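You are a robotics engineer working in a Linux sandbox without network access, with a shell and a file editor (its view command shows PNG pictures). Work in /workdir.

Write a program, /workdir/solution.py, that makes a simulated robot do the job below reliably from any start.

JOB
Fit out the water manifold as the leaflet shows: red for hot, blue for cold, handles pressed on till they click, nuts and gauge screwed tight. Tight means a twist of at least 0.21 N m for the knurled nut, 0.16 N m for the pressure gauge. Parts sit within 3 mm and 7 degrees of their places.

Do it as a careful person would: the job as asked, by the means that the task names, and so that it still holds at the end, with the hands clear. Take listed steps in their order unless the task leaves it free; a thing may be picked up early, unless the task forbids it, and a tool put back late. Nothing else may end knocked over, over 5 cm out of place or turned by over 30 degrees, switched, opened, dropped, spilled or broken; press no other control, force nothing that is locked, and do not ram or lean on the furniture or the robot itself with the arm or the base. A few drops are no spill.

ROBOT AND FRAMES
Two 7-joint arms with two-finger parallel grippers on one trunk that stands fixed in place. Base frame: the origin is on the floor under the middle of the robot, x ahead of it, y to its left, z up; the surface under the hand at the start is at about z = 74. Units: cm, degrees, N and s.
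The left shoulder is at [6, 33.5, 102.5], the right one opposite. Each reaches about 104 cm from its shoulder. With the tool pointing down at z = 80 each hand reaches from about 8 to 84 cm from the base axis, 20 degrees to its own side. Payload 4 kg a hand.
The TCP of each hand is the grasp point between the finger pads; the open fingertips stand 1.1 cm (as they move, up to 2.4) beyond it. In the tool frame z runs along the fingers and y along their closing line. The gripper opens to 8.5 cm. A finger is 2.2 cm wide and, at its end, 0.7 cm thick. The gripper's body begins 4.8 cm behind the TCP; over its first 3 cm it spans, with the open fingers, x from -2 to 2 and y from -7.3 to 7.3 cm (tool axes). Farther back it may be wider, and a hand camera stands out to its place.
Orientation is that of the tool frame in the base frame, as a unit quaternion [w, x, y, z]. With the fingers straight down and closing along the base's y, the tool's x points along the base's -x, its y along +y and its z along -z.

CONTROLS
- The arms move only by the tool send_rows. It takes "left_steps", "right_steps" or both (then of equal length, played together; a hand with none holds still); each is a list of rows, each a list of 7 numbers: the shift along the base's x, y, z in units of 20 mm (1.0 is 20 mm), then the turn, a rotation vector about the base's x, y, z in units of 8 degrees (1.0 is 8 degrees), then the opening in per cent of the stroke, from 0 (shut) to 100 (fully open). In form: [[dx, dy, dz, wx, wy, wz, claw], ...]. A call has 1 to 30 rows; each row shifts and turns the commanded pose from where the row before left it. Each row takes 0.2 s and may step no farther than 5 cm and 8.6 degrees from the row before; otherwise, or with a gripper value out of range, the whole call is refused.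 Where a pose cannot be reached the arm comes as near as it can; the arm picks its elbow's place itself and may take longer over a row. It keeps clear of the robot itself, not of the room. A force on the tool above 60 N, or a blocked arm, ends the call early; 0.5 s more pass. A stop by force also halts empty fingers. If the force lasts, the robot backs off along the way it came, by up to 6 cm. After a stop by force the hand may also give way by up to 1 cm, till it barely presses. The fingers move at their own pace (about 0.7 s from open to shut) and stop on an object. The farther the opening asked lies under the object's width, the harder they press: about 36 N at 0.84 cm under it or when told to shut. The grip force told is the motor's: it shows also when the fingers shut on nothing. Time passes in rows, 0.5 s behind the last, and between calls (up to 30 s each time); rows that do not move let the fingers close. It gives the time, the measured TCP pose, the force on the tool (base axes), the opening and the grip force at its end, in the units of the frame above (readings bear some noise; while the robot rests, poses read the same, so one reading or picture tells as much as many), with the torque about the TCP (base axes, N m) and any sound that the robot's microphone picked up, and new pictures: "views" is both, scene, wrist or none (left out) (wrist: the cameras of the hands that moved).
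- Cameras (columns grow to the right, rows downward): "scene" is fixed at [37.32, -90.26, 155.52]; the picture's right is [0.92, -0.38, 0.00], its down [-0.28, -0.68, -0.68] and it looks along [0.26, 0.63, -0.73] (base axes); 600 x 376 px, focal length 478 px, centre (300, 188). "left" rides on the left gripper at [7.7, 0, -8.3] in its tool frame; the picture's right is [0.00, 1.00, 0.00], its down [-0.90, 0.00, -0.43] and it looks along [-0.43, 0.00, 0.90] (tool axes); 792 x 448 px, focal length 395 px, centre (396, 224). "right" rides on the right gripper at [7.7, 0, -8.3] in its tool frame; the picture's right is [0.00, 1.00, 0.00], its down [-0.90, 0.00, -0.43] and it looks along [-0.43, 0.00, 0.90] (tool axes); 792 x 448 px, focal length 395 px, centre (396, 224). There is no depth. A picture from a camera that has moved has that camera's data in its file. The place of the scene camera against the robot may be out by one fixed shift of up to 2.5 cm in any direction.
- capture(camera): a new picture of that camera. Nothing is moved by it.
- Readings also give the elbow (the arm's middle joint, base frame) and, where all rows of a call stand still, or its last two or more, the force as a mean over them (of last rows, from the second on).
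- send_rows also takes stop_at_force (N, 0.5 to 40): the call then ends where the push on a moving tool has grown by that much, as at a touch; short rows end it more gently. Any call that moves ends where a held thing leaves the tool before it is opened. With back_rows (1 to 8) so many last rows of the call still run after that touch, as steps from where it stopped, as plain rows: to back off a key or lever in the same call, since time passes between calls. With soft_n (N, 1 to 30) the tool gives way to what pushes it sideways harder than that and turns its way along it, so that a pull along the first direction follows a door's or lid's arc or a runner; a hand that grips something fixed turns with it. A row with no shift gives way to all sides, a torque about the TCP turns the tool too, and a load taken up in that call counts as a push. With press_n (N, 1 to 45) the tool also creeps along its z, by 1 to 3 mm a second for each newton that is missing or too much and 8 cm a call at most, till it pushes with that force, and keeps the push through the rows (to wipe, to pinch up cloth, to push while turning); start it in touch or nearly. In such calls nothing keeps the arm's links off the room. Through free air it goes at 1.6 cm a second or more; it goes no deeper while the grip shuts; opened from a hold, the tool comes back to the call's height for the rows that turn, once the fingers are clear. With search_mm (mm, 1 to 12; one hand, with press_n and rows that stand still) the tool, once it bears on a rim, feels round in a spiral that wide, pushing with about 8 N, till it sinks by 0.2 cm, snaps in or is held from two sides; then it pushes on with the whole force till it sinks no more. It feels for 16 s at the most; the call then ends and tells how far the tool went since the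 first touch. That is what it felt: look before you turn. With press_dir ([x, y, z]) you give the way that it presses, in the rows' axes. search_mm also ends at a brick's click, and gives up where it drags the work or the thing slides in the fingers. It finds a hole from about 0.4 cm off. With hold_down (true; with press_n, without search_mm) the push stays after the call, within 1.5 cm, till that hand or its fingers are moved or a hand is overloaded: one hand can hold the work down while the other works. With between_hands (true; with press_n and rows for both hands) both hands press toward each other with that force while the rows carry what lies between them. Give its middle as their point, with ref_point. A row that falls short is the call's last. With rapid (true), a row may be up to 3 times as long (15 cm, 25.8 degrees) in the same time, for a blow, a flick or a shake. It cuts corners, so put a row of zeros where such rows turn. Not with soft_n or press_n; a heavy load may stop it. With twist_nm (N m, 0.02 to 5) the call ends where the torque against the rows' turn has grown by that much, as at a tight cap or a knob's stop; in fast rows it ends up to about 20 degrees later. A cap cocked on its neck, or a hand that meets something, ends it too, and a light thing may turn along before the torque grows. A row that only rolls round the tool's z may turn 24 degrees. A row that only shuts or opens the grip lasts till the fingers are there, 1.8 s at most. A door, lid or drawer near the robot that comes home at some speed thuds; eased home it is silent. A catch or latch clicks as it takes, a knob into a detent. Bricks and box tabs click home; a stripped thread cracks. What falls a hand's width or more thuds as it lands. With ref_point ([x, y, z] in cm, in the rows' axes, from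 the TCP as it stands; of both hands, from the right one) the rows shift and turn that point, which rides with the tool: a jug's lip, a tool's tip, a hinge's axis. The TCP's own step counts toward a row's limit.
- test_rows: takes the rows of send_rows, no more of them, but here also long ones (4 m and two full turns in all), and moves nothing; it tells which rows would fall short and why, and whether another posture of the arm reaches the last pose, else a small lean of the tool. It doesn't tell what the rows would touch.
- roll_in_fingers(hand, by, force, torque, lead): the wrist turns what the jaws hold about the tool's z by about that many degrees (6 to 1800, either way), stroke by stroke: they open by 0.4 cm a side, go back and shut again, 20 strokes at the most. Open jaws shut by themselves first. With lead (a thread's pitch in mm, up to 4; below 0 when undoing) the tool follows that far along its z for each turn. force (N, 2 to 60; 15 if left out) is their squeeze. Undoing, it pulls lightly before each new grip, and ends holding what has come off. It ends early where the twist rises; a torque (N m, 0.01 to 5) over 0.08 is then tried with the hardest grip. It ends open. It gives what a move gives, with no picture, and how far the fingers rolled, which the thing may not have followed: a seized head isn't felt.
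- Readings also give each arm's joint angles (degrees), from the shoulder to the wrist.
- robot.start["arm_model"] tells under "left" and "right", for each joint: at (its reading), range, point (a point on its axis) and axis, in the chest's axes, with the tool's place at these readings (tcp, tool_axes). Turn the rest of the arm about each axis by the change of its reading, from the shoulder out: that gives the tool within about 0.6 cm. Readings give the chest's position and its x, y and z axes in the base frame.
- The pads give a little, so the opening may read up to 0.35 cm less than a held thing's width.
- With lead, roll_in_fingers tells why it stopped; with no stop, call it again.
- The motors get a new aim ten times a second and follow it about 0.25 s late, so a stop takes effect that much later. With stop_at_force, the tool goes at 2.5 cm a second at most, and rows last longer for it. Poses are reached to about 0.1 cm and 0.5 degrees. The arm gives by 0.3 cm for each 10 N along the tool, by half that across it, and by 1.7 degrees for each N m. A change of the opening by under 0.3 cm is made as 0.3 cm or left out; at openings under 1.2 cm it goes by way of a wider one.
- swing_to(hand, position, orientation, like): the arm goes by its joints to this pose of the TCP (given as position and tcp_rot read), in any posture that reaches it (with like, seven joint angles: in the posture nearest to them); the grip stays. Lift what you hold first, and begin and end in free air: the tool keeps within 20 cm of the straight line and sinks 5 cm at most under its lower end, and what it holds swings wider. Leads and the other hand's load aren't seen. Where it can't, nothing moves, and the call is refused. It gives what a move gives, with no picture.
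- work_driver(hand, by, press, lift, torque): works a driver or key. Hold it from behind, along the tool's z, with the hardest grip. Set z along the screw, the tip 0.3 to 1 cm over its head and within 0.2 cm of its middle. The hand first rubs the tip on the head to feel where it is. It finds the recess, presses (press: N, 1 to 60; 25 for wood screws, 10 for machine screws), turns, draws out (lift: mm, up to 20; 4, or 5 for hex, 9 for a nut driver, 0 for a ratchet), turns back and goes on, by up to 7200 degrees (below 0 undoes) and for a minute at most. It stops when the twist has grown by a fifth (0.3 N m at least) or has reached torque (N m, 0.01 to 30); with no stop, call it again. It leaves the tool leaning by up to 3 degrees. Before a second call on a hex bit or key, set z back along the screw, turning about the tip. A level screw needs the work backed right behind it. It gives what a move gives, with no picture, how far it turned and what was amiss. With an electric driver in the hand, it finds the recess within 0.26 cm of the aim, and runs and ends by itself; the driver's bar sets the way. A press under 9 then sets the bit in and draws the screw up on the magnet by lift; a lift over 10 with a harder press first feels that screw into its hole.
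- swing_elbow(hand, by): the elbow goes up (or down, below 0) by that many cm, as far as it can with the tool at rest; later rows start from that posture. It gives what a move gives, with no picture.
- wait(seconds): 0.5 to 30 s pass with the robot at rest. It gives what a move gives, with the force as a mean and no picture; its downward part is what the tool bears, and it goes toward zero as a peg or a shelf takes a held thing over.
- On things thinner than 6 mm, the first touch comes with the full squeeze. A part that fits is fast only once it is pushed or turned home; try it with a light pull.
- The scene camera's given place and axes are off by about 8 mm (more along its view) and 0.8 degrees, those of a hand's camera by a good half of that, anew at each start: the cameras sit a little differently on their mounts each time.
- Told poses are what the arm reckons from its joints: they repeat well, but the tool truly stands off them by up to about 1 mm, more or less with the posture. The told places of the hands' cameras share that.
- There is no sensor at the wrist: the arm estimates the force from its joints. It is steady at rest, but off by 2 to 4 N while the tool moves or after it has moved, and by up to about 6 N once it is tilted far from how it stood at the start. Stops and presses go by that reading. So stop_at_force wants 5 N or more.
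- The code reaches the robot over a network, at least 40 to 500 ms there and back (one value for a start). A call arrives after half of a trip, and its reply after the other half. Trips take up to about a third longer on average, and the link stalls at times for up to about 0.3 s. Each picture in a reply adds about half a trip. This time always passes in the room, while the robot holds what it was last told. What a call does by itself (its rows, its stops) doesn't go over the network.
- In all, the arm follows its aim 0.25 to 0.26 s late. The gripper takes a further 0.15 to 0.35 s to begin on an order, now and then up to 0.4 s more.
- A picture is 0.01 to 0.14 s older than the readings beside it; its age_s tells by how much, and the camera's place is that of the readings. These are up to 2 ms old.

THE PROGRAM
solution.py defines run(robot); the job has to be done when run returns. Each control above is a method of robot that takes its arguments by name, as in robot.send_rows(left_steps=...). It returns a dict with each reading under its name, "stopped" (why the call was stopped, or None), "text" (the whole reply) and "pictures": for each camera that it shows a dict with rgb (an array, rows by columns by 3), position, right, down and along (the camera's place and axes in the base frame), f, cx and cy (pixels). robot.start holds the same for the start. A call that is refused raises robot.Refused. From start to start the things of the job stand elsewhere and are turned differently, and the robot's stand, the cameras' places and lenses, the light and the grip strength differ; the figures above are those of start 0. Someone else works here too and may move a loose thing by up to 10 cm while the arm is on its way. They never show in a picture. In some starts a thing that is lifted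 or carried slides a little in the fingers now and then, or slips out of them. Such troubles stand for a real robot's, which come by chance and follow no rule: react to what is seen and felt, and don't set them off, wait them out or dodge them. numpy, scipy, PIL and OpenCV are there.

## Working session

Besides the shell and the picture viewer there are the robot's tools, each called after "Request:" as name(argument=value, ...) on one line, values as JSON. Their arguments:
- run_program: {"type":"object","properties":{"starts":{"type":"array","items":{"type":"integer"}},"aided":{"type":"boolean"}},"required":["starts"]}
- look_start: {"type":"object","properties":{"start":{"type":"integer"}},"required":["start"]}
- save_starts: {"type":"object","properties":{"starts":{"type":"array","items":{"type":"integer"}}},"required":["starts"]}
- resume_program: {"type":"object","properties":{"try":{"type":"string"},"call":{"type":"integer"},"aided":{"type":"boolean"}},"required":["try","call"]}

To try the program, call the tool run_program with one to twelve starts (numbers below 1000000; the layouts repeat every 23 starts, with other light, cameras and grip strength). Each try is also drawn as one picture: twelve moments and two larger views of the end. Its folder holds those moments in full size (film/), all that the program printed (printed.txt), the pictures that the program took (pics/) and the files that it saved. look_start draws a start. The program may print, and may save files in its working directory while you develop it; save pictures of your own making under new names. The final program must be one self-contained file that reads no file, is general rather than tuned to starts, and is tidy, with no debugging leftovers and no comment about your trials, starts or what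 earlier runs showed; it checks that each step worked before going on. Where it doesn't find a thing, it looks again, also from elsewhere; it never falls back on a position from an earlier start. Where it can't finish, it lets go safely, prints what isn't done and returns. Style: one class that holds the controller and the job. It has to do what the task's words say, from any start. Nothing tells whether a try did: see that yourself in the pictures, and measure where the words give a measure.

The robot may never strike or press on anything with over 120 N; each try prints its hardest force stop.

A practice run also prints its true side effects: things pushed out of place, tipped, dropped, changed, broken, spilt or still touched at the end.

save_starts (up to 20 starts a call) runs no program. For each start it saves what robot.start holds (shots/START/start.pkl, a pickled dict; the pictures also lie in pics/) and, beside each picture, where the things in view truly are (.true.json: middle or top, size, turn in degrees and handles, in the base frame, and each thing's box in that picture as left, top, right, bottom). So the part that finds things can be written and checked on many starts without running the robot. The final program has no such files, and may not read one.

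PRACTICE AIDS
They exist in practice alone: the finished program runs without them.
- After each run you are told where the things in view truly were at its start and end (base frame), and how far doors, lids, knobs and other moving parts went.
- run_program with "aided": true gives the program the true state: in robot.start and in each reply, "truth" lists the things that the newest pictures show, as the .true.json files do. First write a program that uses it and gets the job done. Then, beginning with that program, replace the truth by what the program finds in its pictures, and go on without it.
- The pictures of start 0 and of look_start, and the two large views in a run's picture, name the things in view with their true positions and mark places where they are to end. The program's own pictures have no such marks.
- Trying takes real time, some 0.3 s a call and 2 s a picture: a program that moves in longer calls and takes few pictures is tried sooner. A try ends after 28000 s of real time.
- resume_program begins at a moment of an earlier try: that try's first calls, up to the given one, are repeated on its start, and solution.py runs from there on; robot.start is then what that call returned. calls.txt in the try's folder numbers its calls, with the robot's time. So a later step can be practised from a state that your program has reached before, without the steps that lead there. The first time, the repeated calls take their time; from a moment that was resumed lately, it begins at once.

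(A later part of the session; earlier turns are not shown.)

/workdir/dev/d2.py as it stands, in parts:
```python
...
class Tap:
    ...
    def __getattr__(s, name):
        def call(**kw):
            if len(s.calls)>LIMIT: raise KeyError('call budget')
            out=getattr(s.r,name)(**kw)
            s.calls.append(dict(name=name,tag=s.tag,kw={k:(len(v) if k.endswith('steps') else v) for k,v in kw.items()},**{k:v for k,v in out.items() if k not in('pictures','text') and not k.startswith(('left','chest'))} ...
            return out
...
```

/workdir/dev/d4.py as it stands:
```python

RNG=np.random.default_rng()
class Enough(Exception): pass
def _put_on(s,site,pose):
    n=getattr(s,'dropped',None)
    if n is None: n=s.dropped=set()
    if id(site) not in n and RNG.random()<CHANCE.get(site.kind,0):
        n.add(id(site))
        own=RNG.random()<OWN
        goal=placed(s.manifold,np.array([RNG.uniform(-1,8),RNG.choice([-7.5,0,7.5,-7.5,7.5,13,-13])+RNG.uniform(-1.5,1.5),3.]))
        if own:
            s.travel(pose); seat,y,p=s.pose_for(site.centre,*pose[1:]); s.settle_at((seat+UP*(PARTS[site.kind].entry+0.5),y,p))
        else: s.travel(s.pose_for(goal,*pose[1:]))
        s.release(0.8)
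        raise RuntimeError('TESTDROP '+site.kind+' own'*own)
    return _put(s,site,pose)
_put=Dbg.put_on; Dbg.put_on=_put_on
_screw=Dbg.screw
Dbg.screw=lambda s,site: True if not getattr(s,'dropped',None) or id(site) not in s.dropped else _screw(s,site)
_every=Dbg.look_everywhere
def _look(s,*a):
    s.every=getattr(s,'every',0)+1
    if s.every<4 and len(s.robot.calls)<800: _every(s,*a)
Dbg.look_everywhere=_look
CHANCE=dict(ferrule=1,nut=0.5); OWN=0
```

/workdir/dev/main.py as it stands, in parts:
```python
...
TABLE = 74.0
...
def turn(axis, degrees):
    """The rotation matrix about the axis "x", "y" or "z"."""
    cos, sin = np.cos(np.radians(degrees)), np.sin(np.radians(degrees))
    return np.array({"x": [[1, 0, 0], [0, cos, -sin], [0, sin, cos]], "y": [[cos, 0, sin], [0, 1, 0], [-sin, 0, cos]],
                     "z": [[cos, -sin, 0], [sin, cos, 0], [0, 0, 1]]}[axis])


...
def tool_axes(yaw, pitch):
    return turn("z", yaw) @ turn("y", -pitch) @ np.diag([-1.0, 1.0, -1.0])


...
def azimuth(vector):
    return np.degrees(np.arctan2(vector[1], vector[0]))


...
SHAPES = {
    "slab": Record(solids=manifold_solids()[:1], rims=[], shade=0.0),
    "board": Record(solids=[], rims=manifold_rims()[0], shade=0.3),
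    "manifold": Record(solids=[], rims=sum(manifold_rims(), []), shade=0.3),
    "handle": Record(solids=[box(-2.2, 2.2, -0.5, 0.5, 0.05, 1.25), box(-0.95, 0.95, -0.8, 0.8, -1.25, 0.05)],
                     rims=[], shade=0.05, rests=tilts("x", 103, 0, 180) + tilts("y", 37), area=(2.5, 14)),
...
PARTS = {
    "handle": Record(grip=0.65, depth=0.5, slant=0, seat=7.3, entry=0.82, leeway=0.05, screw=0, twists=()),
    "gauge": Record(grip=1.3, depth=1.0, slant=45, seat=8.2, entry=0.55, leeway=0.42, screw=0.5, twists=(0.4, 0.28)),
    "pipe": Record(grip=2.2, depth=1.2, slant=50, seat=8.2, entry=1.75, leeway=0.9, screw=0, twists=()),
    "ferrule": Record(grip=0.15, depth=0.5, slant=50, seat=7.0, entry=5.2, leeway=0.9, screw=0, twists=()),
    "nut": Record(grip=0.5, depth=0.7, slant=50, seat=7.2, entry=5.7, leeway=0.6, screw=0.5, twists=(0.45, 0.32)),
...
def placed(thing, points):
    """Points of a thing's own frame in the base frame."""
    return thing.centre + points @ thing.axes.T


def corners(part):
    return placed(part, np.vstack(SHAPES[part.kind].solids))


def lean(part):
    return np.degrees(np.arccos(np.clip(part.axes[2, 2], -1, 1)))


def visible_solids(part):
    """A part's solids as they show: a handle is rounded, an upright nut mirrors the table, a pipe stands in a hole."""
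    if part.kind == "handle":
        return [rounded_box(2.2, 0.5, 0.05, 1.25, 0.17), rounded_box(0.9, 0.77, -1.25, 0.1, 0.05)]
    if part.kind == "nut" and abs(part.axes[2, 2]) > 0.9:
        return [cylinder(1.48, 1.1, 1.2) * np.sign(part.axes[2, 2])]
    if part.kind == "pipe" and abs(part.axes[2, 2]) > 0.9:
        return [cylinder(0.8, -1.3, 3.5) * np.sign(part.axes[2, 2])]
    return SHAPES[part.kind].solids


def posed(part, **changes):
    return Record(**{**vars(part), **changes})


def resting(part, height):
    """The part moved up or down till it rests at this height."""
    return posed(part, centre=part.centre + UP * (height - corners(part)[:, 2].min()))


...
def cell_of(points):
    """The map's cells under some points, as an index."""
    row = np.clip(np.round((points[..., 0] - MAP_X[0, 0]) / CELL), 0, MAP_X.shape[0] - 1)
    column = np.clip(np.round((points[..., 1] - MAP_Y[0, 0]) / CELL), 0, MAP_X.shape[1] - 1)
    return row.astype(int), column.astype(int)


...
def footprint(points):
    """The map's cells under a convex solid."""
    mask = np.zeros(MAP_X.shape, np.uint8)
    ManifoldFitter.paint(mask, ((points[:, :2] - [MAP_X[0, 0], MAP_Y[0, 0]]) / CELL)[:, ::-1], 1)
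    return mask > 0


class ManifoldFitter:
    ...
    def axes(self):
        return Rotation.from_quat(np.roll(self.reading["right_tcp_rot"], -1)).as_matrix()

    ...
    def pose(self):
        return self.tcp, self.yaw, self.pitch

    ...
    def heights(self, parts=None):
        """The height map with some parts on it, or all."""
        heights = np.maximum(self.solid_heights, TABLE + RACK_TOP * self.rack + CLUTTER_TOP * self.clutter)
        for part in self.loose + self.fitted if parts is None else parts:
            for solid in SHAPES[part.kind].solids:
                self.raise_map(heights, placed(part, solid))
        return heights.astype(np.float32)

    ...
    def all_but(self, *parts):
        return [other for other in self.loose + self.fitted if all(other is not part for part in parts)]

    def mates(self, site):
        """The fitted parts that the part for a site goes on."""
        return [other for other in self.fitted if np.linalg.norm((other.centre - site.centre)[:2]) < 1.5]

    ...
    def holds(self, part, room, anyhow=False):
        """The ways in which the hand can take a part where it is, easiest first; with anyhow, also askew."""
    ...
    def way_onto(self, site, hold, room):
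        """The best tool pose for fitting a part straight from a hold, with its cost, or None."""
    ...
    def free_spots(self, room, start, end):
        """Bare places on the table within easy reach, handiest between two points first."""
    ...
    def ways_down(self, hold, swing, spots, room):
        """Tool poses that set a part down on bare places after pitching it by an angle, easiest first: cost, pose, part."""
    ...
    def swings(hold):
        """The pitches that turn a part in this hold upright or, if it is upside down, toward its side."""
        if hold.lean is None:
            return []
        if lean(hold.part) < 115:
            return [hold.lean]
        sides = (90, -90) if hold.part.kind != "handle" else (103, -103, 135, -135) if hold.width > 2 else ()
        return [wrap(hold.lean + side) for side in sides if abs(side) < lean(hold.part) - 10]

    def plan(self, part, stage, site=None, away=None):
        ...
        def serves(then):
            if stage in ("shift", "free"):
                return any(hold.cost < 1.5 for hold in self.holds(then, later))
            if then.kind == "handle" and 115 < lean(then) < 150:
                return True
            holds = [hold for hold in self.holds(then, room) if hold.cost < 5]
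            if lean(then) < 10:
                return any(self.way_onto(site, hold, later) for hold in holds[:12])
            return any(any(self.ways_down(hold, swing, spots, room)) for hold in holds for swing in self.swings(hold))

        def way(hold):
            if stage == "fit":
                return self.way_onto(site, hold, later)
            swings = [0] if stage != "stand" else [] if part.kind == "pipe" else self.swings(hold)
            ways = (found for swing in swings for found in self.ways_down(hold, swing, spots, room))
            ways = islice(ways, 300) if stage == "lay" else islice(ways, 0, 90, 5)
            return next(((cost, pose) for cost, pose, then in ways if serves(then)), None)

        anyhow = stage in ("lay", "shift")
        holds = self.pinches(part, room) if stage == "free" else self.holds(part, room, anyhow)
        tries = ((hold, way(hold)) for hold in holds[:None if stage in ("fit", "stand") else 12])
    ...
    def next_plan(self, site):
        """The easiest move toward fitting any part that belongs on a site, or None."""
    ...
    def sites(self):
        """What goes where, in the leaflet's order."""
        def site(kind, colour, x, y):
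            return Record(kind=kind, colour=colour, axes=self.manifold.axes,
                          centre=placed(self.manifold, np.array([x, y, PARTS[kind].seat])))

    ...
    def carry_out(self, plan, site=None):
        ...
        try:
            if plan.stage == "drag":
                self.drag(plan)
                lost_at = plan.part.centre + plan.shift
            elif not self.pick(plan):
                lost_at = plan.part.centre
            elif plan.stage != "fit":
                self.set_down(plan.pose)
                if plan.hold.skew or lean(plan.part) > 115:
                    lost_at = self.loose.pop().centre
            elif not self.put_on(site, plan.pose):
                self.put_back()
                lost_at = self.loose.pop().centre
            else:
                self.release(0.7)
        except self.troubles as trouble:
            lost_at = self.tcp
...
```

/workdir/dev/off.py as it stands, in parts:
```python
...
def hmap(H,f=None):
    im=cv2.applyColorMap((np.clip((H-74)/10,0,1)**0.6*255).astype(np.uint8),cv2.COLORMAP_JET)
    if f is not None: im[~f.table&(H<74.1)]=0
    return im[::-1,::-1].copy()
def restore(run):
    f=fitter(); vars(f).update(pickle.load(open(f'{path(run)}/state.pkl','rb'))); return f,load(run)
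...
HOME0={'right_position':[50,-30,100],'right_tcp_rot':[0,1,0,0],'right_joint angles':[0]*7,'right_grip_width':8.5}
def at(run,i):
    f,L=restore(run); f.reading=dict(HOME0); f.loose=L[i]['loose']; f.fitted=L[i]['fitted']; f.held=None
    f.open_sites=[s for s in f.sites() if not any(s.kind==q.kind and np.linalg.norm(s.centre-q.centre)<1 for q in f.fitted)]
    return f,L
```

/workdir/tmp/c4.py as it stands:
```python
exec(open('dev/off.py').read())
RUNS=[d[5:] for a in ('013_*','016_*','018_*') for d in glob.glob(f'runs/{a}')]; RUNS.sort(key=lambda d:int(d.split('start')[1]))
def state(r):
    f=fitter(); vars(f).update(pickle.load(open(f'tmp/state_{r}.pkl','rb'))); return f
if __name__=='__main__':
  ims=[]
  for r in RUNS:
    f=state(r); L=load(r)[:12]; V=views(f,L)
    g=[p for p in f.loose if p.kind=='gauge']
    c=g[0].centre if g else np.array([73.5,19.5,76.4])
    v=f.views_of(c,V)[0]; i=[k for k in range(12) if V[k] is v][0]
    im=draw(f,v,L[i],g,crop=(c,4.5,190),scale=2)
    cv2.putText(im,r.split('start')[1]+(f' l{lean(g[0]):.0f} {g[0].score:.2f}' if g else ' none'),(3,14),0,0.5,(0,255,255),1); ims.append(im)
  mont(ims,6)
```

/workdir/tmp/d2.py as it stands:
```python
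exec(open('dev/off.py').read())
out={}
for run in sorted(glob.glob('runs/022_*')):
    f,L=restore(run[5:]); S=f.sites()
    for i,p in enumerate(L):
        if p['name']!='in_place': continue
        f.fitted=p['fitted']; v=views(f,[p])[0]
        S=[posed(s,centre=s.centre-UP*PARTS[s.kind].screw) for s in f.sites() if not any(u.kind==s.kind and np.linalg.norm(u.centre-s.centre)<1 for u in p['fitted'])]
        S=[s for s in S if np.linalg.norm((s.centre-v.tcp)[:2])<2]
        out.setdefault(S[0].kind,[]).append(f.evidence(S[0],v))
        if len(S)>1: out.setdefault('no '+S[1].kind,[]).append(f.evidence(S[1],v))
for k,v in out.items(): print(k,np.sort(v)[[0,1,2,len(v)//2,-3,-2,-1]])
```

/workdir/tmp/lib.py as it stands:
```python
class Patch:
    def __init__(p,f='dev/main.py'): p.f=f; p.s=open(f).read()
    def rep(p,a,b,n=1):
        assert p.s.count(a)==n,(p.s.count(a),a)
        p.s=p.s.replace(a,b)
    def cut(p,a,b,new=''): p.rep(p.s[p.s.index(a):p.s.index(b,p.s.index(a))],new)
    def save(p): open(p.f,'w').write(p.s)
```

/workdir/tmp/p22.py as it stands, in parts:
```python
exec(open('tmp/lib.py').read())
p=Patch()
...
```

```bash
cd /workdir; ls runs/027_start330 2>/dev/null; awk '/TESTDROP/{f=1} f' runs/027_start331/notes.txt | grep -E 'TESTDROP|next_plan|drag|RAISED|=> False|look_every' | cut -c1-190 | sed 's/| tcp.*//' | head -70
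```

```text
pics
printed.txt
solution.py
[291 t531 v39] recover (TESTDROP ferrule) => None 
[293 t534 v40] in_place (ferrule[ 62.53 -12.73  81.  ] l0) => False 
[297 t544 v43] next_plan (ferrule[ 62.53 -12.73  81.  ] l0) => <fit ferrule[ 52.5  -24.68  74.5 ] l0 s0.87 hold[240.   0.] sk0 -> [ 62.5 -12.7  83. ][180.   0.]> 
[314 t572 v45] next_plan (ferrule[ 62.53 -19.33  81.  ] l0) => <fit ferrule[ 45.94 -35.91  74.5 ] l0 s0.89 hold[180.   0.] sk0 -> [ 62.5 -19.3  83. ][180.   0.]> 
[324 t587 v46] recover (TESTDROP ferrule) => None 
[325 t589 v47] in_place (ferrule[ 62.53 -19.33  81.  ] l0) => False 
[329 t598 v50] next_plan (ferrule[ 62.53 -19.33  81.  ] l0) => <fit ferrule[ 79.99 -13.33  74.5 ] l0 s0.82 hold[210. -16.] sk0 -> [ 62.6 -19.3  83.2][180. -16.]> 
[345 t625 v52] next_plan (ferrule[ 62.52 -27.73  81.  ] l0) => <drag ferrule[ 64.03 -17.22  76.3 ] l0 s0.74 [ 64.  -16.   79.4] 270 by [-8.  0.  0.]> 
[350 t647 v52] drag (<drag ferrule[ 64.03 -17.22  76.3 ] l0 s0.74 [ 64.  -16.   79.4] 270 by [-8.  0.  0.]>) => None 
[355 t660 v55] next_plan (ferrule[ 62.52 -27.73  81.  ] l0) => <lay ferrule[ 57.92 -17.62  74.5 ] l0 s0.79 hold[360.  45.] sk0 -> [ 49.2 -17.   76.6][360.  45.]> 
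[366 t680 v56] next_plan (ferrule[ 62.52 -27.73  81.  ] l0) => <fit ferrule[ 50.75 -16.97  74.51] l0 s0.79 hold[255.   0.] sk0 -> [ 62.5 -27.7  83. ][180.  -0.]> 
[379 t705 v57] recover (TESTDROP ferrule) => None 
[381 t708 v58] in_place (ferrule[ 62.52 -27.73  81.  ] l0) => False 
[384 t716 v61] next_plan (ferrule[ 62.52 -27.73  81.  ] l0) => <drag ferrule[ 64.26 -29.98  76.3 ] l0 s0.77 [ 64.3 -30.7  79.4] 270 by [-8.  0.  0.]> 
[390 t739 v61] drag (<drag ferrule[ 64.26 -29.98  76.3 ] l0 s0.77 [ 64.3 -30.7  79.4] 270 by [-8.  0.  0.]>) => None 
[395 t752 v64] next_plan (ferrule[ 62.52 -27.73  81.  ] l0) => <fit ferrule[ 56.25 -30.45  74.5 ] l0 s0.78 hold[180. -12.] sk0 -> [ 62.7 -27.7  83.2][180. -12.]> 
[409 t776 v66] next_plan (ferrule[ 62.52 -34.33  81.  ] l0) => <drag ferrule[ 69.54 -31.85  76.3 ] l0 s0.71 [ 65.2 -31.2  78.2] 270 by [-13.5   0.    0. ]> 
[415 t798 v66] drag (<drag ferrule[ 69.54 -31.85  76.3 ] l0 s0.71 [ 65.2 -31.2  78.2] 270 by [-13.5   0.    0. ]>) => None 
[419 t811 v69] next_plan (ferrule[ 62.52 -34.33  81.  ] l0) => <lay ferrule[ 57.95 -33.68  74.5 ] l0 s0.78 hold[ 0. 45.] sk0 -> [ 49.6 -35.   76.6][40. 45.]> 
[434 t840 v70] next_plan (ferrule[ 62.52 -34.33  81.  ] l0) => <fit ferrule[ 50.76 -33.96  74.51] l0 s0.78 hold[120.   0.] sk0 -> [ 62.5 -34.3  83. ][180.  -0.]> 
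[449 t865 v71] recover (TESTDROP ferrule) => None 
[451 t868 v72] in_place (ferrule[ 62.52 -34.33  81.  ] l0) => False 
[454 t876 v75] next_plan (ferrule[ 62.52 -34.33  81.  ] l0) => <drag ferrule[ 68.28 -15.65  76.3 ] l0 s0.80 [ 68.3 -16.   79.4] 270 by [-12.   0.   0.]> 
[461 t897 v75] drag (<drag ferrule[ 68.28 -15.65  76.3 ] l0 s0.80 [ 68.3 -16.   79.4] 270 by [-12.   0.   0.]>) => None 
[466 t910 v78] next_plan (ferrule[ 62.52 -34.33  81.  ] l0) => <free ferrule[ 57.91 -15.79  75.09] l90 s0.88 hold[180.  -8.] skTrue -> [ 50.  -17.6  76.9][140.  -8.]> 
[485 t943 v82] next_plan (ferrule[ 62.52 -34.33  81.  ] l0) => None 
[498 t1007 v94] look_everywhere (0.66) => None 
[498 t1007 v94] next_plan (ferrule[ 62.52 -34.33  81.  ] l0) => None 
[512 t1074 v106] look_everywhere (0.52) => None 
[512 t1074 v106] next_plan (ferrule[ 62.52 -34.33  81.  ] l0) => None 
[512 t1074 v106] install (ferrule[ 62.52 -34.33  81.  ] l0) => False 
[512 t1074 v106] next_plan (nut[ 62.53 -12.73  81.2 ] l0) => <fit nut[41.19 -7.82 75.2 ] l0 s0.89 hold[165.   0.] sk0 -> [ 62.5 -12.7  83.3][210.   0.]> 
[525 t1126 v107] recover (TESTDROP nut) => None 
[527 t1129 v108] in_place (nut[ 62.53 -12.73  81.2 ] l0) => False 
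[530 t1137 v111] next_plan (nut[ 62.53 -12.73  81.2 ] l0) => <fit nut[49.38  3.22 75.2 ] l0 s0.87 hold[225.   0.] sk0 -> [ 62.5 -12.7  83.3][210.  -0.]> 
[588 t1299 v113] next_plan (nut[ 62.53 -19.33  81.2 ] l0) => <fit nut[67.89 10.73 75.2 ] l0 s0.88 hold[225. -12.] sk0 -> [ 62.3 -19.5  83.1][210. -12.]> 
[601 t1324 v115] next_plan (nut[ 62.52 -27.73  81.2 ] l0) => <fit nut[79.18 -4.79 75.2 ] l0 s0.89 hold[210. -16.] sk0 -> [ 62.2 -27.6  83. ][165. -16.]> 
[613 t1342 v116] recover (TESTDROP nut) => None 
[615 t1345 v117] in_place (nut[ 62.52 -27.73  81.2 ] l0) => False 
[619 t1355 v120] next_plan (nut[ 62.52 -27.73  81.2 ] l0) => <free nut[ 65.99 -30.55  77.  ] l0 s0.80 hold[270.   0.] skTrue -> [ 50.5 -29.4  77.5][240.   0.]> 
[635 t1392 v124] next_plan (nut[ 62.52 -27.73  81.2 ] l0) => <fit nut[ 50.86 -28.89  75.2 ] l0 s0.90 hold[240.   0.] sk0 -> [ 62.5 -27.7  83.3][210.  -0.]> 
[697 t1561 v126] next_plan (ferrule[ 62.52 -34.33  81.  ] l0) => None 
[710 t1624 v138] look_everywhere (0.66) => None 
[710 t1624 v138] next_plan (ferrule[ 62.52 -34.33  81.  ] l0) => None 
[710 t1624 v138] next_plan (ferrule[ 62.52 -34.33  81.  ] l0) => None 
[710 t1624 v138] install (ferrule[ 62.52 -34.33  81.  ] l0) => False 
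```

```bash
cd /workdir; ls -la --time-style=full-iso runs/027_start330 runs/027_start331 | cut -c24-; cat runs/027_start330/printed.txt | head; ls -la --time-style=full-iso runs/027_start330/pics | tail -5 | cut -c24-; ls runs/027_start330/pics | wc -l; for d in runs/*; do [ -f $d/calls.txt ] || echo -n "$d "; done; ps aux --sort=-%cpu | head -4 | cut -c1-150
```

```text
ent  4096 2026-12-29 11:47:58.900134923 +0000 .
ent  4096 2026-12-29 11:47:58.556310568 +0000 ..
ent 32768 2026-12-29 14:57:05.476549631 +0000 .link
ent 12288 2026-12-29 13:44:03.464272927 +0000 pics
ent     0 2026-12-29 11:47:58.876328849 +0000 printed.txt
ent 93137 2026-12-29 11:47:58.565846497 +0000 solution.py



ent     4096 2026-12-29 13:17:04.196330290 +0000 .
ent     4096 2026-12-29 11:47:58.556310568 +0000 ..
ent  2060996 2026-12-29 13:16:16.420328543 +0000 calls.pkl
ent    15930 1970-01-01 00:00:00.000000000 +0000 calls.txt
ent     4096 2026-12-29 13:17:03.928330280 +0000 film
ent  1594818 1970-01-01 00:00:00.000000000 +0000 film.png
ent 23449737 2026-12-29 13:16:16.400328543 +0000 log.pkl
ent    21163 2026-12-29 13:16:16.384474533 +0000 notes.txt
ent    12288 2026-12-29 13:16:12.480357095 +0000 pics
ent       98 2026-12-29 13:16:16.380770533 +0000 printed.txt
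ent    93137 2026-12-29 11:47:58.556310568 +0000 solution.py
ent  1923677 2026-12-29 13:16:16.426456310 +0000 state.pkl
t 568357 1970-01-01 00:00:00.000000000 +0000 541_right.png
t    199 1970-01-01 00:00:00.000000000 +0000 542_right.json
t 531997 1970-01-01 00:00:00.000000000 +0000 542_right.png
t    200 1970-01-01 00:00:00.000000000 +0000 555_right.json
t 571943 1970-01-01 00:00:00.000000000 +0000 555_right.png
268
runs/027_start330 USER       PID %CPU %MEM    VSZ   RSS TTY      STAT START   TIME COMMAND
root         1  0.5  0.3  65444 13284 ?        S<Ll 01:28   4:36 /process_api --firecracker-init --addr 0.0.0.0:2024 --max-ws-buffer-size 32768 --bloc
root      4120  0.1  0.0      0     0 ?        I    14:57   0:00 [kdamond.0]
```

```bash
cd /workdir; for r in 027_start330 027_start331 026_start321; do echo $r; ls -lc --time-style=+%H:%M runs/$r/pics/*right.png | awk '{n=split($7,a,"/"); if (NR%8==0) printf "%s@%s ", substr(a[n],1,3), $6} END{print substr(a[n],1,3) "@" $6}'; done
```

```text
027_start330
013@11:48 063@11:50 152@11:53 234@11:55 285@11:56 333@11:58 369@11:59 377@11:59 404@12:00 437@12:01 464@12:25 485@12:52 493@12:52 506@13:18 515@13:18 526@13:18 555@13:44
027_start331
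013@11:48 057@11:49 168@11:52 255@11:55 320@11:56 368@11:57 400@11:58 441@12:00 487@12:01 519@12:02 543@12:12 554@12:23 562@12:23 584@12:34 675@12:38 759@12:53 768@12:54 777@13:16
026_start321
012@11:00 025@11:01 109@11:04 176@11:06 276@11:09 389@11:13 450@11:15 604@11:23 736@11:31
```

```bash
cd /workdir; grep -n "v7[89]\|v8[0-2]" runs/027_start331/notes.txt | cut -c1-200; cat > tmp/g1.py <<'EOF'
exec(open('dev/off.py').read())
f,L=at('027_start331',83)
for p in f.loose: print(p.kind,p.centre,round(lean(p)),round(p.score,2),azimuth(p.axes[:,2]))
part=[p for p in f.loose if p.kind=='ferrule'][0]; site=[s for s in f.open_sites if s.kind=='ferrule'][0]
room=f.room(f.all_but(part)); t=time.time(); H=f.holds(part,room); print(len(H),time.time()-t)
for h in H[:8]: print(h.pose,h.lean,round(h.cost,1),h.width,f.swings(h))
cv2.imwrite('tmp/v.png',cv2.resize(hmap(f.heights(),f),None,fx=2,fy=2,interpolation=cv2.INTER_NEAREST))
EOF
timeout 100 python tmp/g1.py
```

```text
141:[466 t910 v78] look_around ([ 56.28 -15.64  76.3 ]) => () | tcp [ 52.84 -12.44  93.6 ] w 8.51
142:[466 t910 v78] next_plan (ferrule[ 62.52 -34.33  81.  ] l0) => <free ferrule[ 57.91 -15.79  75.09] l90 s0.88 hold[180.  -8.] skTrue -> [ 50.  -17.6  76.9][140.  -8.]> | tcp [ 52.84 -12.44  93.6 ] 
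143:[474 t925 v79] pick  => True | tcp [ 56.78 -15.75  76.8 ] w 2.24
144:[479 t932 v79] set_down  => None | tcp [ 50.   -17.58  76.7 ] w 3.38
145:[485 t943 v82] look_around ([ 50.8  -18.24  75.09]) => (ferrule[54.03  2.43 75.09] l90 s0.75) | tcp [ 47.29 -15.05  93.59] w 8.51
146:[485 t943 v82] next_plan (ferrule[ 62.52 -34.33  81.  ] l0) => None | tcp [ 47.29 -15.05  93.59] w 8.51
nut [41.22 -7.82 75.2 ] 0 0.9 136.7787535520793
nut [79.27 -4.8  75.2 ] 0 0.8 -29.812768589422316
nut [67.92 10.7  75.2 ] 0 0.89 77.63663694016283
nut [49.41  3.24 75.2 ] 0 0.79 50.33017574449369
ferrule [ 50.8  -18.24  75.09] 90 0.83 139.5887064195924
84 0.03757596015930176
(array([ 50.8 , -18.24,  76.57]), np.float64(229.5887064195924), 0) None 0.2 1.0000000050588098 []
(array([ 50.8 , -18.24,  76.57]), np.float64(229.5887064195924), 0) None 0.2 1.0000000050588098 []
(array([ 50.91, -18.34,  76.55]), np.float64(139.58870641959237), 0) -90.00000013295815 0.2 2.179999999999999 [np.float64(-90.00000013295815)]
(array([ 50.68, -18.15,  76.55]), np.float64(139.5887064195924), 0) 89.99999986704186 0.2 2.179999999999999 [np.float64(89.99999986704186)]
(array([ 50.76, -18.29,  76.6 ]), np.float64(229.5887064195924), -4) None 0.4 1.0000000050588098 []
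(array([ 50.76, -18.29,  76.6 ]), np.float64(229.5887064195924), -4) None 0.4 1.0000000050588098 []
(array([ 50.86, -18.3 ,  76.58]), np.float64(139.58870641959243), -4) -90.00000013295815 0.5 2.179999999999999 [np.float64(-90.00000013295815)]
(array([ 50.64, -18.1 ,  76.58]), np.float64(139.58870641959237), -4) 89.99999986704186 0.5 2.179999999999999 [np.float64(89.99999986704186)]
```

```bash
cd /workdir; cat > tmp/g1.py <<'EOF'
exec(open('dev/off.py').read())
f,L=at('027_start331',83)
part=[p for p in f.loose if p.kind=='ferrule'][0]; site=[s for s in f.open_sites if s.kind=='ferrule'][0]
room=f.room(f.all_but(part)); later=f.room(f.all_but(part,*f.mates(site))); spots=f.free_spots(room,part.centre,site.centre)
for yaw in (139.6,0,30,60,90):
  p=posed(part,axes=turn('z',yaw-139.6)@part.axes)
  H=f.holds(p,room); print(yaw,len(H))
  for h in H:
    if h.lean is not None and abs(h.pose[2]+h.lean)<52:
        t=time.time(); d=any(f.ways_down(h,h.lean,spots,room)); t=time.time()-t
        print('  ',np.round(h.pose[1:]),round(h.lean),round(h.cost,1),f.way_onto(site,h,later),d,round(t,2))
EOF
timeout 300 python tmp/g1.py
```

```text
139.6 84
   [320.  39.] -90 2.9 None False 0.03
   [140. -39.] 90 5.2 None False 0.05
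   [320. -39.] 90 10.3 None False 0.0
0 82
   [360.  39.] -90 3.0 None False 0.03
30 74
   [30. 39.] -90 2.9 None False 0.03
60 100
   [240.  39.] -90 2.6 None False 0.03
   [60. 39.] -90 2.8 None False 0.03
   [60. 45.] -90 3.2 None False 0.03
   [240.  45.] -90 4.7 None False 0.03
   [ 60. -39.] 90 5.8 None False 0.05
   [ 60. -45.] 90 7.8 None False 0.05
   [ 60. -50.] 90 12.1 None False 0.05
90 82
   [90. 39.] -90 2.7 None False 0.03
   [270.  39.] -90 2.7 None False 0.03
   [90. 45.] -90 3.1 None False 0.03
   [270.  45.] -90 3.1 None False 0.03
   [ 90. -39.] 90 5.0 None False 0.05
   [270. -39.] 90 5.0 None False 0.0
   [ 90. -45.] 90 5.4 None False 0.05
   [270. -45.] 90 5.7 None False 0.05
   [ 90. -50.] 90 5.8 None False 0.06
   [ 90. -54.] 90 6.1 None False 0.06
   [270. -50.] 90 6.3 None False 0.06
   [ 90. -58.] 90 6.3 None False 0.06
```

```bash
cd /workdir; cat tmp/t6.py; cat > tmp/p23.py <<'EOF'
exec(open('tmp/lib.py').read())
p=Patch()
p.rep('''        """The pitches that turn a part in this hold upright or, if it is upside down, toward its side."""
        if hold.lean is None:
            return []
        if lean(hold.part) < 115:
            return [hold.lean]
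''','''        """The pitches that turn a part in this hold upright, or so far that it topples, or from upside down to its side."""
        if hold.lean is None:
            return []
        if lean(hold.part) < 115:
            return [hold.lean / 2 if hold.part.kind == "ferrule" else hold.lean]
''')
p.rep('''            if then.kind == "handle" and 115 < lean(then) < 150:
                return True
''','''            if topples(then):
                return True
''')
p.rep('''def visible_solids(part):''','''def topples(part):
    """Whether a part that is let go like this falls over, to lie a better way."""
    low, high = {"handle": (115, 150), "ferrule": (10, 55)}.get(part.kind, (0, 0))
    return low < lean(part) < high


def visible_solids(part):''')
p.rep('''                if plan.hold.skew or lean(plan.part) > 115:''','''                if plan.hold.skew or lean(plan.part) > 115 or topples(self.loose[-1]):''')
p.save()
EOF
python tmp/p23.py; cat > tmp/g2.py <<'EOF'
# chains of plans for parts lying any way on the open table
exec(open('dev/off.py').read())
import signal
class TO(Exception): pass
def h(*a): raise TO()
signal.signal(signal.SIGALRM,h)
R=np.random.default_rng(int(sys.argv[1])); order=list(PARTS)
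runs=sorted(glob.glob('runs/026_start*'))
for kind in sys.argv[2:]:
  for ri,tilt in enumerate(SHAPES[kind].rests):
    res=[]
    while len(res)<6:
        f,L=restore(runs[R.integers(len(runs))][5:]); f.reading=dict(HOME0); f.misses=[]; f.held=None
        S=f.sites(); ks=[s for s in S if s.kind==kind]; k=R.integers(0,len(ks)); site=ks[k]
        f.fitted=[s for s in S if order.index(s.kind)<order.index(kind)]+ks[:k]; f.open_sites=[s for s in S if not any(s is q for q in f.fitted)]
        f.loose=[p for p in L[13]['loose'] if order.index(p.kind)>order.index(kind)]
        c=placed(f.manifold,np.array([R.uniform(-20,15),R.uniform(-25,25),0]))
        p=resting(Record(kind=kind,colour=site.colour,level=True,centre=c,axes=turn('z',R.uniform(0,360))@tilt),TABLE)
        if not f.table[cell_of(c)] or (f.heights()[footprint(corners(p))]>TABLE+0.1).any(): continue
        f.loose.append(p); t=time.time(); chain_=''; loc=((c-f.manifold.centre)@f.manifold.axes)[:2].round().astype(int).tolist()
        signal.alarm(40)
        try:
          for _ in range(6):
            plan=f.next_plan(site)
            if plan is None: chain_+='X'+str(loc); break
            chain_+=plan.stage[:2]
            if plan.stage=='fit': break
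            f.loose=[q for q in f.loose if q is not plan.part]
            if plan.stage=='drag': q=resting(posed(plan.part,centre=plan.part.centre+plan.shift),TABLE)
            else:
                sw=tool_axes(*plan.pose[1:])@tool_axes(*plan.hold.pose[1:]).T
                q=posed(plan.hold.part,centre=plan.pose[0]+sw@(plan.hold.part.centre-plan.hold.pose[0]),axes=sw@plan.hold.part.axes)
                if topples(q): q=posed(q,axes=turn('z',azimuth(q.axes[:,0]))@SHAPES[q.kind].rests[0])
                q=resting(q,TABLE)
            f.loose.append(q)
        except TO: chain_+='T'+str(loc)
        signal.alarm(0)
        res.append(f"{chain_}:{time.time()-t:.0f}")
    print(kind,round(lean(p)),*res,flush=True)
EOF
timeout 560 python tmp/g2.py 1 ferrule nut pipe > tmp/o1.txt 2>&1 & timeout 560 python tmp/g2.py 1 handle gauge > tmp/o2.txt 2>&1; wait; cat tmp/o1.txt tmp/o2.txt
```

```text
exec(open('tmp/c4.py').read().split("if __name__")[0])
from multiprocessing import Pool
def apply(f,p,site,out):
    out.append(f"{p.part.kind[0]}{p.stage[:2]}"+(f"{p.hold.pose[2]:.0f}/{p.pose[2]:.0f}" if p.hold.pose[2] or abs(p.pose[2])>1 else '')+('k' if p.hold.skew else '')+('a' if 0 else '')+'!'*int(p.hold.opening-p.hold.width<1)+'!'*int(p.hold.opening-p.hold.width<.7))
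    f.loose=[q for q in f.loose if q is not p.part]
    if p.stage=='fit': f.fitted.append(site); return True
    sw=tool_axes(*p.pose[1:])@tool_axes(*p.hold.pose[1:]).T
    f.loose.append(posed(p.hold.part,centre=p.pose[0]+sw@(p.hold.part.centre-p.hold.pose[0]),axes=sw@p.hold.part.axes))
def dry(f):
    f.reading=dict(HOME0); f.open_sites=f.sites(); out=[]; t=time.time()
    for k in range(6):
        p=f.plan_rescue()
        if p is None: break
        apply(f,p,None,out)
    for site in list(f.open_sites):
        for k in range(7):
            p=f.next_plan(site)
            if p is None: out.append(f"NOPLAN{site.kind}{[q.centre[:2].round(1) for q in f.loose if (q.kind,q.colour)==(site.kind,site.colour)]}"); break
            if apply(f,p,site,out):
                if PARTS[site.kind].screw:
                    f.fitted.pop(); a,b=f.stroke(site,.5,15),f.stroke(site,1.6,3); f.fitted.append(site)
                    if a[0] or b[0] or len(a[1])<8: out.append(f"[{a[0]},{len(a[1])};{b[0]},{b[1][0]:.0f}]")
                break
        else: out.append('LOOP')
        f.open_sites=[o for o in f.open_sites if o is not site]
    return f"{len(out)} {time.time()-t:.0f}s "+' '.join(o for o in out if o not in('hfi','pfi','ffi','nfi','hla','gfi') and (len(sys.argv)>1 or '!' in o or 'NO' in o or 'sh' in o or 'LO' in o or '[' in o or 'k' in o or o[0]!='h' and o[1:3]!='fi'))
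def job(r): return r.split('start')[1]+': '+dry(state(r))
if __name__=='__main__':
    cv2.setNumThreads(1)
    with Pool(2) as P:
        for s in P.imap(job,[r for r in RUNS if len(sys.argv)<2 or r.split('start')[1] in sys.argv[1:]]): print(s,flush=True)
ferrule 0 fi:0 fi:0 fi:0 fi:0 fi:0 fi:0
ferrule 90 stfi:1 stfi:1 stfi:1 lastfi:3 stfi:1 stfi:2
nut 0 fi:0 fi:0 fi:0 fi:0 fi:0 fi:0
nut 90 stfi:1 stfi:1 lastfi:2 lastfi:2 fi:0 stfi:1
nut 180 stfi:1 lastfi:5 stfi:1 stfi:1 stfi:1 stfi:1
pipe 0 fi:0 fi:0 fi:0 fi:0 fi:0 fi:0
pipe 90 fi:0 fi:0 fi:0 fi:0 fi:0 fi:0
handle 103 stfi:0 stfi:0 lastfi:2 lastfi:2 lastfi:1 lastfi:1
handle 0 stfi:0 fi:0 fi:0 fi:0 fi:0 fi:0
handle 180 stlastfi:2 ststfi:1 laststfi:2 laststfi:2 ststfi:1 ststfi:1
handle 37 stfi:0 stfi:0 stfi:0 lastfi:1 stfi:0 lastfi:1
gauge 0 fi:0 fi:0 fi:0 fi:0 fi:0 fi:0
gauge 52 fi:0 fi:0 fi:0 fi:0 fi:0 fi:0
gauge 90 stfi:1 fi:0 fi:0 fi:0 fi:0 fi:0
gauge 180 stfi:1 stfi:1 stfi:1 stfi:1 stfi:1 stfi:1
```

```bash
cd /workdir; (time timeout 280 python tmp/t6.py > tmp/o1.txt) 2>&1 | grep real; cat > tmp/p24.py <<'EOF'
exec(open('tmp/lib.py').read())
p=Patch()
p.rep('''            return next(((cost, pose) for cost, pose, then in ways if serves(then)), None)

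        anyhow = stage in ("lay", "shift")
''','''            return next(((cost, pose) for _, (cost, pose, then) in zip(patience, ways) if serves(then)), None)

        anyhow, patience = stage in ("lay", "shift"), iter(range(600))
''')
p.save()
EOF
python tmp/p24.py; (time timeout 280 python tmp/t6.py > tmp/o2.txt) 2>&1 | grep real; diff <(sed 's/ [0-9]*s / /' tmp/o1.txt) <(sed 's/ [0-9]*s / /' tmp/o2.txt); awk '{printf "%s%s ",$1,$3}' tmp/o2.txt; grep -c NOPLAN tmp/o2.txt
```

```text
real	2m0.200s
real	2m2.605s
0:9s 1:14s 2:11s 3:10s 4:10s 5:8s 6:8s 7:13s 8:8s 9:13s 10:10s 11:13s 12:8s 13:11s 14:11s 15:9s 16:14s 17:8s 18:10s 19:9s 20:10s 21:8s 22:11s 1
```

```bash
cd /workdir; grep NOPLAN tmp/o2.txt | cut -c1-300; cat tmp/c4.py | head -30
```

```text
21: 22 8s NOPLANgauge[]
exec(open('dev/off.py').read())
RUNS=[d[5:] for a in ('013_*','016_*','018_*') for d in glob.glob(f'runs/{a}')]; RUNS.sort(key=lambda d:int(d.split('start')[1]))
def state(r):
    f=fitter(); vars(f).update(pickle.load(open(f'tmp/state_{r}.pkl','rb'))); return f
if __name__=='__main__':
  ims=[]
  for r in RUNS:
    f=state(r); L=load(r)[:12]; V=views(f,L)
    g=[p for p in f.loose if p.kind=='gauge']
    c=g[0].centre if g else np.array([73.5,19.5,76.4])
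    v=f.views_of(c,V)[0]; i=[k for k in range(12) if V[k] is v][0]
    im=draw(f,v,L[i],g,crop=(c,4.5,190),scale=2)
    cv2.putText(im,r.split('start')[1]+(f' l{lean(g[0]):.0f} {g[0].score:.2f}' if g else ' none'),(3,14),0,0.5,(0,255,255),1); ims.append(im)
  mont(ims,6)
```

```bash
cd /workdir; sed -i "s/if len(s.calls)>LIMIT: raise/if len(s.calls)>LIMIT or time.process_time()>1200: raise/" dev/d2.py; sed -i '$d' dev/d4.py; echo 'CHANCE=dict(ferrule=1,nut=0.5,pipe=0.15); OWN=0' >> dev/d4.py; cat dev/main.py dev/d2.py dev/d4.py > solution.py; python -c "import solution"
```

```text
(no output)
```

Request:
run_program(starts=[330,332,333,334], aided=true)

```text
start 330: the program ran to its end; ended at 1319 s after 548 calls; force stops 0; side effects: none; picture: runs/028_start330/film.png
truly, at the start (base frame, cm): red pipe middle [60.5, -1.3, 78.1], turned -90.0 degrees; ferrule middle [74.3, -52.4, 74.5], turned -3.0 degrees; red pipe middle [70.5, -1.3, 78.1], turned -90.0 degrees; ferrule middle [55.4, -48.7, 74.5], turned -49.0 degrees; blue pipe middle [75.5, -1.3, 78.1], turned -90.0 degrees; ferrule middle [81.8, -46.3, 74.5], turned 95.0 degrees; blue pipe middle [65.5, -1.3, 78.1], turned -90.0 degrees; ferrule middle [68.3, -60.9, 74.5], turned 134.0 degrees; knurled nut middle [58.3, -11.0, 75.2], turned -62.0 degrees; red valve handle middle [42.1, -51.1, 74.8], turned -73.0 degrees; knurled nut middle [66.6, -8.4, 75.2], turned 70.0 degrees; red valve handle middle [65.8, -48.4, 74.8], turned -167.0 degrees; knurled nut middle [53.0, 1.8, 75.2], turned 35.0 degrees; blue valve handle middle [61.8, -41.9, 74.8], turned -127.0 degrees; knurled nut middle [57.0, -16.8, 75.2], turned 114.0 degrees; blue valve handle middle [56.0, -27.5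, 74.8], turned 107.0 degrees
truly, at the end (base frame, cm): red pipe middle [67.5, -17.7, 82.2], turned -60.0 degrees; ferrule middle [69.6, -19.4, 76.3], turned -10.0 degrees; red pipe middle [67.5, -24.3, 82.2], turned -113.0 degrees; blue pipe middle [67.5, -32.7, 82.2], turned -136.0 degrees; ferrule middle [67.6, -24.3, 81.0], turned 125.0 degrees; blue pipe middle [67.5, -39.3, 82.2], turned 166.0 degrees; knurled nut middle [67.5, -24.3, 81.2], turned -62.0 degrees; knurled nut middle [71.9, -5.1, 75.6], turned 115.0 degrees; red valve handle middle [73.3, -24.3, 81.3], turned 90.0 degrees; knurled nut middle [67.5, -17.7, 81.2], turned 22.0 degrees; blue valve handle middle [73.3, -39.3, 81.3], turned 90.0 degrees; knurled nut middle [67.5, -32.7, 80.7], turned 58.0 degrees; blue valve handle middle [73.3, -32.7, 81.3], turned -90.0 degrees; pressure gauge middle [78.0, -28.5, 82.1], turned 9.0 degrees
Not done: the brass ferrule at [ 67.5 -39.3  81. ]
Not done: the plain nut at [ 67.5 -39.3  81.2]

start 332: the program ran to its end; ended at 1530 s after 685 calls; force stops 0; side effects: none; picture: runs/028_start332/film.png
truly, at the start (base frame, cm): red pipe middle [55.5, 3.7, 78.1], turned -90.0 degrees; ferrule middle [55.8, -43.4, 74.5], turned -158.0 degrees; red pipe middle [65.5, 3.7, 78.1], turned -90.0 degrees; ferrule middle [50.2, -40.2, 74.5], turned 66.0 degrees; blue pipe middle [70.5, 3.7, 78.1], turned -90.0 degrees; ferrule middle [79.2, -29.7, 74.5], turned 132.0 degrees; blue pipe middle [60.5, 3.7, 78.1], turned -90.0 degrees; ferrule middle [74.2, -44.4, 74.5], turned -100.0 degrees; knurled nut middle [51.3, -12.8, 75.2], turned 93.0 degrees; red valve handle middle [78.2, -47.7, 74.8], turned 178.0 degrees;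 knurled nut middle [78.3, -5.3, 75.2], turned 98.0 degrees; red valve handle middle [68.6, -53.9, 74.8], turned 30.0 degrees; knurled nut middle [62.2, -3.3, 75.2], turned -31.0 degrees; blue valve handle middle [61.5, -44.6, 74.8], turned 22.0 degrees; knurled nut middle [51.4, -19.3, 75.2], turned 157.0 degrees; blue valve handle middle [56.0, -50.6, 74.8], turned 178.0 degrees
truly, at the end (base frame, cm): red pipe middle [62.5, -12.7, 82.2], turned -90.0 degrees; red pipe middle [62.6, -19.3, 82.2], turned -90.0 degrees; blue pipe middle [62.5, -34.3, 82.2], turned -106.0 degrees; ferrule middle [62.6, -19.3, 81.0], turned 131.0 degrees; blue pipe middle [62.5, -27.7, 82.2], turned -90.0 degrees; ferrule middle [68.7, -29.8, 76.3], turned 91.0 degrees; knurled nut middle [62.5, -19.3, 81.2], turned 92.0 degrees; red valve handle middle [68.3, -19.3, 81.3], turned -90.0 degrees; knurled nut middle [62.5, -34.3, 80.7], turned 95.0 degrees; red valve handle middle [68.3, -12.7, 81.3], turned -91.0 degrees; knurled nut middle [62.5, -12.7, 81.2], turned 0.0 degrees; blue valve handle middle [68.3, -34.3, 81.3], turned -90.0 degrees; knurled nut middle [67.7, -37.7, 77.0], turned 92.0 degrees; blue valve handle middle [68.3, -27.7, 81.3], turned 90.0 degrees; pressure gauge middle [73.0, -23.5, 82.1], turned -48.0 degrees
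Not done: the brass ferrule at [ 62.5 -27.7  81. ]
Not done: the plain nut at [ 62.5 -27.7  81.2]

start 333: the program ran to its end; ended at 1171 s after 557 calls; force stops 0; side effects: none; picture: runs/028_start333/film.png
truly, at the start (base frame, cm): red pipe middle [50.5, 3.7, 78.1], turned -90.0 degrees; ferrule middle [47.4, -26.9, 74.5], turned -119.0 degrees; red pipe middle [60.5, 3.7, 78.1], turned -90.0 degrees; ferrule middle [49.6, -46.0, 74.5], turned -23.0 degrees; blue pipe middle [65.5, 3.7, 78.1], turned -90.0 degrees; ferrule middle [44.3, -21.6, 74.5], turned -16.0 degrees; blue pipe middle [55.5, 3.7, 78.1], turned -90.0 degrees; ferrule middle [54.5, -44.1, 74.5], turned 162.0 degrees; knurled nut middle [55.8, 11.8, 75.2], turned -81.0 degrees; red valve handle middle [73.4, -19.5, 74.8], turned -23.0 degrees; knurled nut middle [35.6, -13.3, 75.2], turned 13.0 degrees; red valve handle middle [56.5, -50.2, 74.8], turned 14.0 degrees; knurled nut middle [73.6, -4.6, 75.2], turned 80.0 degrees; blue valve handle middle [50.3, -18.5, 74.8], turned 178.0 degrees; knurled nut middle [46.7, -2.9, 75.2], turned 84.0 degrees; blue valve handle middle [68.7, -46.8, 74.8], turned -79.0 degrees
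truly, at the end (base frame, cm): red pipe middle [57.5, -19.3, 82.2], turned -91.0 degrees; ferrule middle [57.5, -19.3, 81.0], turned -107.0 degrees; red pipe middle [57.5, -12.7, 82.2], turned -89.0 degrees; blue pipe middle [57.6, -34.3, 82.2], turned -89.0 degrees; ferrule middle [57.6, -27.7, 81.0], turned -149.0 degrees; blue pipe middle [57.5, -27.7, 82.2], turned -91.0 degrees; knurled nut middle [57.5, -19.3, 81.2], turned -175.0 degrees; red valve handle middle [63.3, -19.3, 81.3], turned 90.0 degrees; knurled nut middle [57.5, -27.7, 81.2], turned 13.0 degrees; red valve handle middle [63.3, -12.7, 81.3], turned -90.0 degrees; knurled nut middle [57.5, -34.3, 81.2], turned 79.0 degrees; blue valve handle middle [63.3, -34.3, 81.3], turned -90.0 degrees; knurled nut middle [57.5, -12.7, 81.2], turned 119.0 degrees; blue valve handle middle [63.3, -27.7, 81.3], turned -90.0 degrees; pressure gauge middle [68.0, -23.5, 82.1], turned -51.0 degrees; leg socket middle [50.5, 65.8, 75.8], turned -90.0 degrees

start 334: the program ran to its end; ended at 1745 s after 759 calls; force stops 0; side effects: none; picture: runs/028_start334/film.png
truly, at the start (base frame, cm): red pipe middle [50.5, 3.7, 78.1], turned -90.0 degrees; ferrule middle [51.5, -17.2, 74.5], turned -178.0 degrees; red pipe middle [60.5, 3.7, 78.1], turned -90.0 degrees; ferrule middle [60.8, -42.8, 74.5], turned -149.0 degrees; blue pipe middle [65.5, 3.7, 78.1], turned -90.0 degrees; ferrule middle [75.8, -31.7, 74.5], turned 81.0 degrees; blue pipe middle [55.5, 3.7, 78.1], turned -90.0 degrees; ferrule middle [46.2, -26.6, 74.5], turned -97.0 degrees; knurled nut middle [44.9, -4.7, 75.2], turned 12.0 degrees; red valve handle middle [41.7, -44.3, 74.8], turned -103.0 degrees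; knurled nut middle [56.8, 10.8, 75.2], turned 104.0 degrees; red valve handle middle [35.8, -46.9, 74.8], turned -2.0 degrees; knurled nut middle [40.4, -20.3, 75.2], turned 88.0 degrees; blue valve handle middle [52.3, -26.6, 74.8], turned 143.0 degrees; knurled nut middle [63.4, 10.9, 75.2], turned -68.0 degrees; blue valve handle middle [70.5, -50.0, 74.8], turned -92.0 degrees
truly, at the end (base frame, cm): red pipe middle [57.5, -19.3, 82.2], turned -88.0 degrees; ferrule middle [57.6, -19.3, 81.0], turned 153.0 degrees; red pipe middle [57.5, -12.7, 82.2], turned -90.0 degrees; ferrule middle [63.6, -24.5, 76.3], turned -51.0 degrees; blue pipe middle [57.5, -34.3, 82.2], turned -90.0 degrees; ferrule middle [57.6, -12.7, 81.0], turned 36.0 degrees; blue pipe middle [57.5, -27.7, 82.2], turned -90.0 degrees; ferrule middle [57.5, -27.7, 81.0], turned 6.0 degrees; knurled nut middle [57.5, -12.7, 81.2], turned -32.0 degrees; red valve handle middle [63.3, -19.3, 81.3], turned 90.0 degrees; knurled nut middle [57.5, -19.3, 81.2], turned 149.0 degrees; red valve handle middle [63.3, -12.7, 81.3], turned -90.0 degrees; knurled nut middle [59.7, -30.5, 77.6], turned -130.0 degrees; blue valve handle middle [63.3, -34.3, 81.3], turned -90.0 degrees; knurled nut middle [57.5, -27.7, 80.7], turned -158.0 degrees; blue valve handle middle [63.3, -27.7, 81.3], turned -90.0 degrees
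Not done: the brass ferrule at [ 57.5 -34.3  81. ]
Not done: the plain nut at [ 57.5 -34.3  81.2]
```

```bash
cd /workdir; cat > dev/seq.py <<'EOF'
import sys,glob,re
for d in sorted(glob.glob(f'runs/{sys.argv[1]}')):
    out=[]; on=False
    for l in open(d+'/notes.txt').read().split('\n'):
        rest=l.split('] ',1)[-1]; v=l.split(']')[0].split()[-1] if l.startswith('[') else ''
        if rest.startswith('recover'): on=True; out.append('\n  '+v+' '+rest[9:40].split(')')[0])
        elif not on: continue
        elif rest.startswith('next_plan'):
            m=re.search(r'=> <(\w+) (\w)\w+\[ *([-\d.]+) +([-\d.]+).*? l(\d+)',rest)
            out.append(f"{v}:{m[1]}"+(f"({m[2]} {float(m[3]):.1f},{float(m[4]):.1f} l{m[5]})" if m[1]!='fit' else '') if m else v+':NONE')
        elif re.match(r'(pick|put_on|screw)\b.*=> (False|None|np.False_)',rest): out.append(rest.split()[0]+'F')
        elif 'Traceback' in l or 'Error' in l and not l.startswith('['): out.append(l)
    print(d.split('start')[1]+':',*out)
EOF
python dev/seq.py '028_*'
```

```text
330: 
  v33 TESTDROP pipe v36:fit v38:fit v40:fit 
  v41 TESTDROP ferrule v45:fit v47:fit 
  v48 TESTDROP ferrule v52:fit v54:fit 
  v55 TESTDROP ferrule v59:drag(f 74.5,-36.3 l0) v62:fit v64:NONE v82:NONE v100:NONE v100:fit v102:fit v104:fit 
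  v105 TESTDROP nut v109:fit v111:NONE v129:NONE v129:NONE
332: 
  v38 TESTDROP ferrule v42:fit v44:fit 
  v45 TESTDROP ferrule v49:fit v51:drag(f 63.9,-31.4 l0) v54:NONE v84:NONE v108:drag(f 65.2,-31.8 l0) v111:free(f 58.0,-30.3 l0) v115:fit 
  v116 TESTDROP ferrule v120:NONE v120:NONE v132:drag(f 63.9,-32.1 l0) v135:free(f 57.7,-31.9 l90) v139:stand(f 61.7,-46.8 l90) v143:fit 
  v144 TESTDROP ferrule v148:drag(f 68.2,-15.2 l0) v151:free(f 58.1,-15.2 l66) v155:fit v157:fit v159:fit v161:fit 
  v162 TESTDROP nut v166:fit v168:NONE v168:NONE v168:NONE
333: 
  v42 TESTDROP ferrule v46:fit v48:fit 
  v49 TESTDROP ferrule v53:fit v55:fit 
  v56 TESTDROP ferrule v60:stand(f 60.5,-3.0 l90) v64:fit v66:NONE v78:drag(f 62.8,-30.7 l0) v81:drag(f 60.6,-30.6 l0) v84:NONE v96:free(f 57.9,-30.8 l0) pickF v100:free(f 57.9,-30.8 l0) v104:fit 
  v105 TESTDROP ferrule v109:fit pickF v113:fit v115:fit v117:fit v119:fit v121:fit
334: 
  v37 TESTDROP ferrule v41:fit pickF v45:fit v47:fit 
  v48 TESTDROP ferrule v52:fit v54:fit 
  v55 TESTDROP ferrule v59:drag(f 64.6,-15.8 l0) v62:fit v64:free(f 57.9,-15.7 l0) pickF v68:free(f 57.9,-15.7 l0) v72:fit 
  v73 TESTDROP ferrule v77:drag(f 63.6,-24.5 l0) v80:drag(f 63.6,-24.5 l0) v83:drag(f 63.6,-24.5 l0) v86:drag(f 63.6,-24.5 l0) v89:drag(f 63.6,-24.4 l0) v92:drag(f 63.6,-24.4 l0) v95:drag(f 63.6,-24.5 l0) v98:drag(f 63.6,-24.5 l0) v101:drag(f 63.6,-24.4 l0) v104:fit v106:fit v108:fit 
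  v109 TESTDROP nut v113:fit v115:drag(f 63.6,-24.4 l0) v118:drag(f 63.6,-24.4 l0) v121:drag(f 63.6,-24.5 l0) v124:drag(f 63.6,-24.5 l0) v127:drag(f 63.6,-24.5 l0) v130:drag(f 63.6,-24.5 l0) v133:drag(f 63.6,-24.5 l0) v136:drag(f 63.6,-24.5 l0) v139:drag(f 63.6,-24.4 l0) v142:drag(f 63.6,-24.5 l0) v145:drag(f 63.6,-24.5 l0) v148:drag(f 63.6,-24.5 l0)
```

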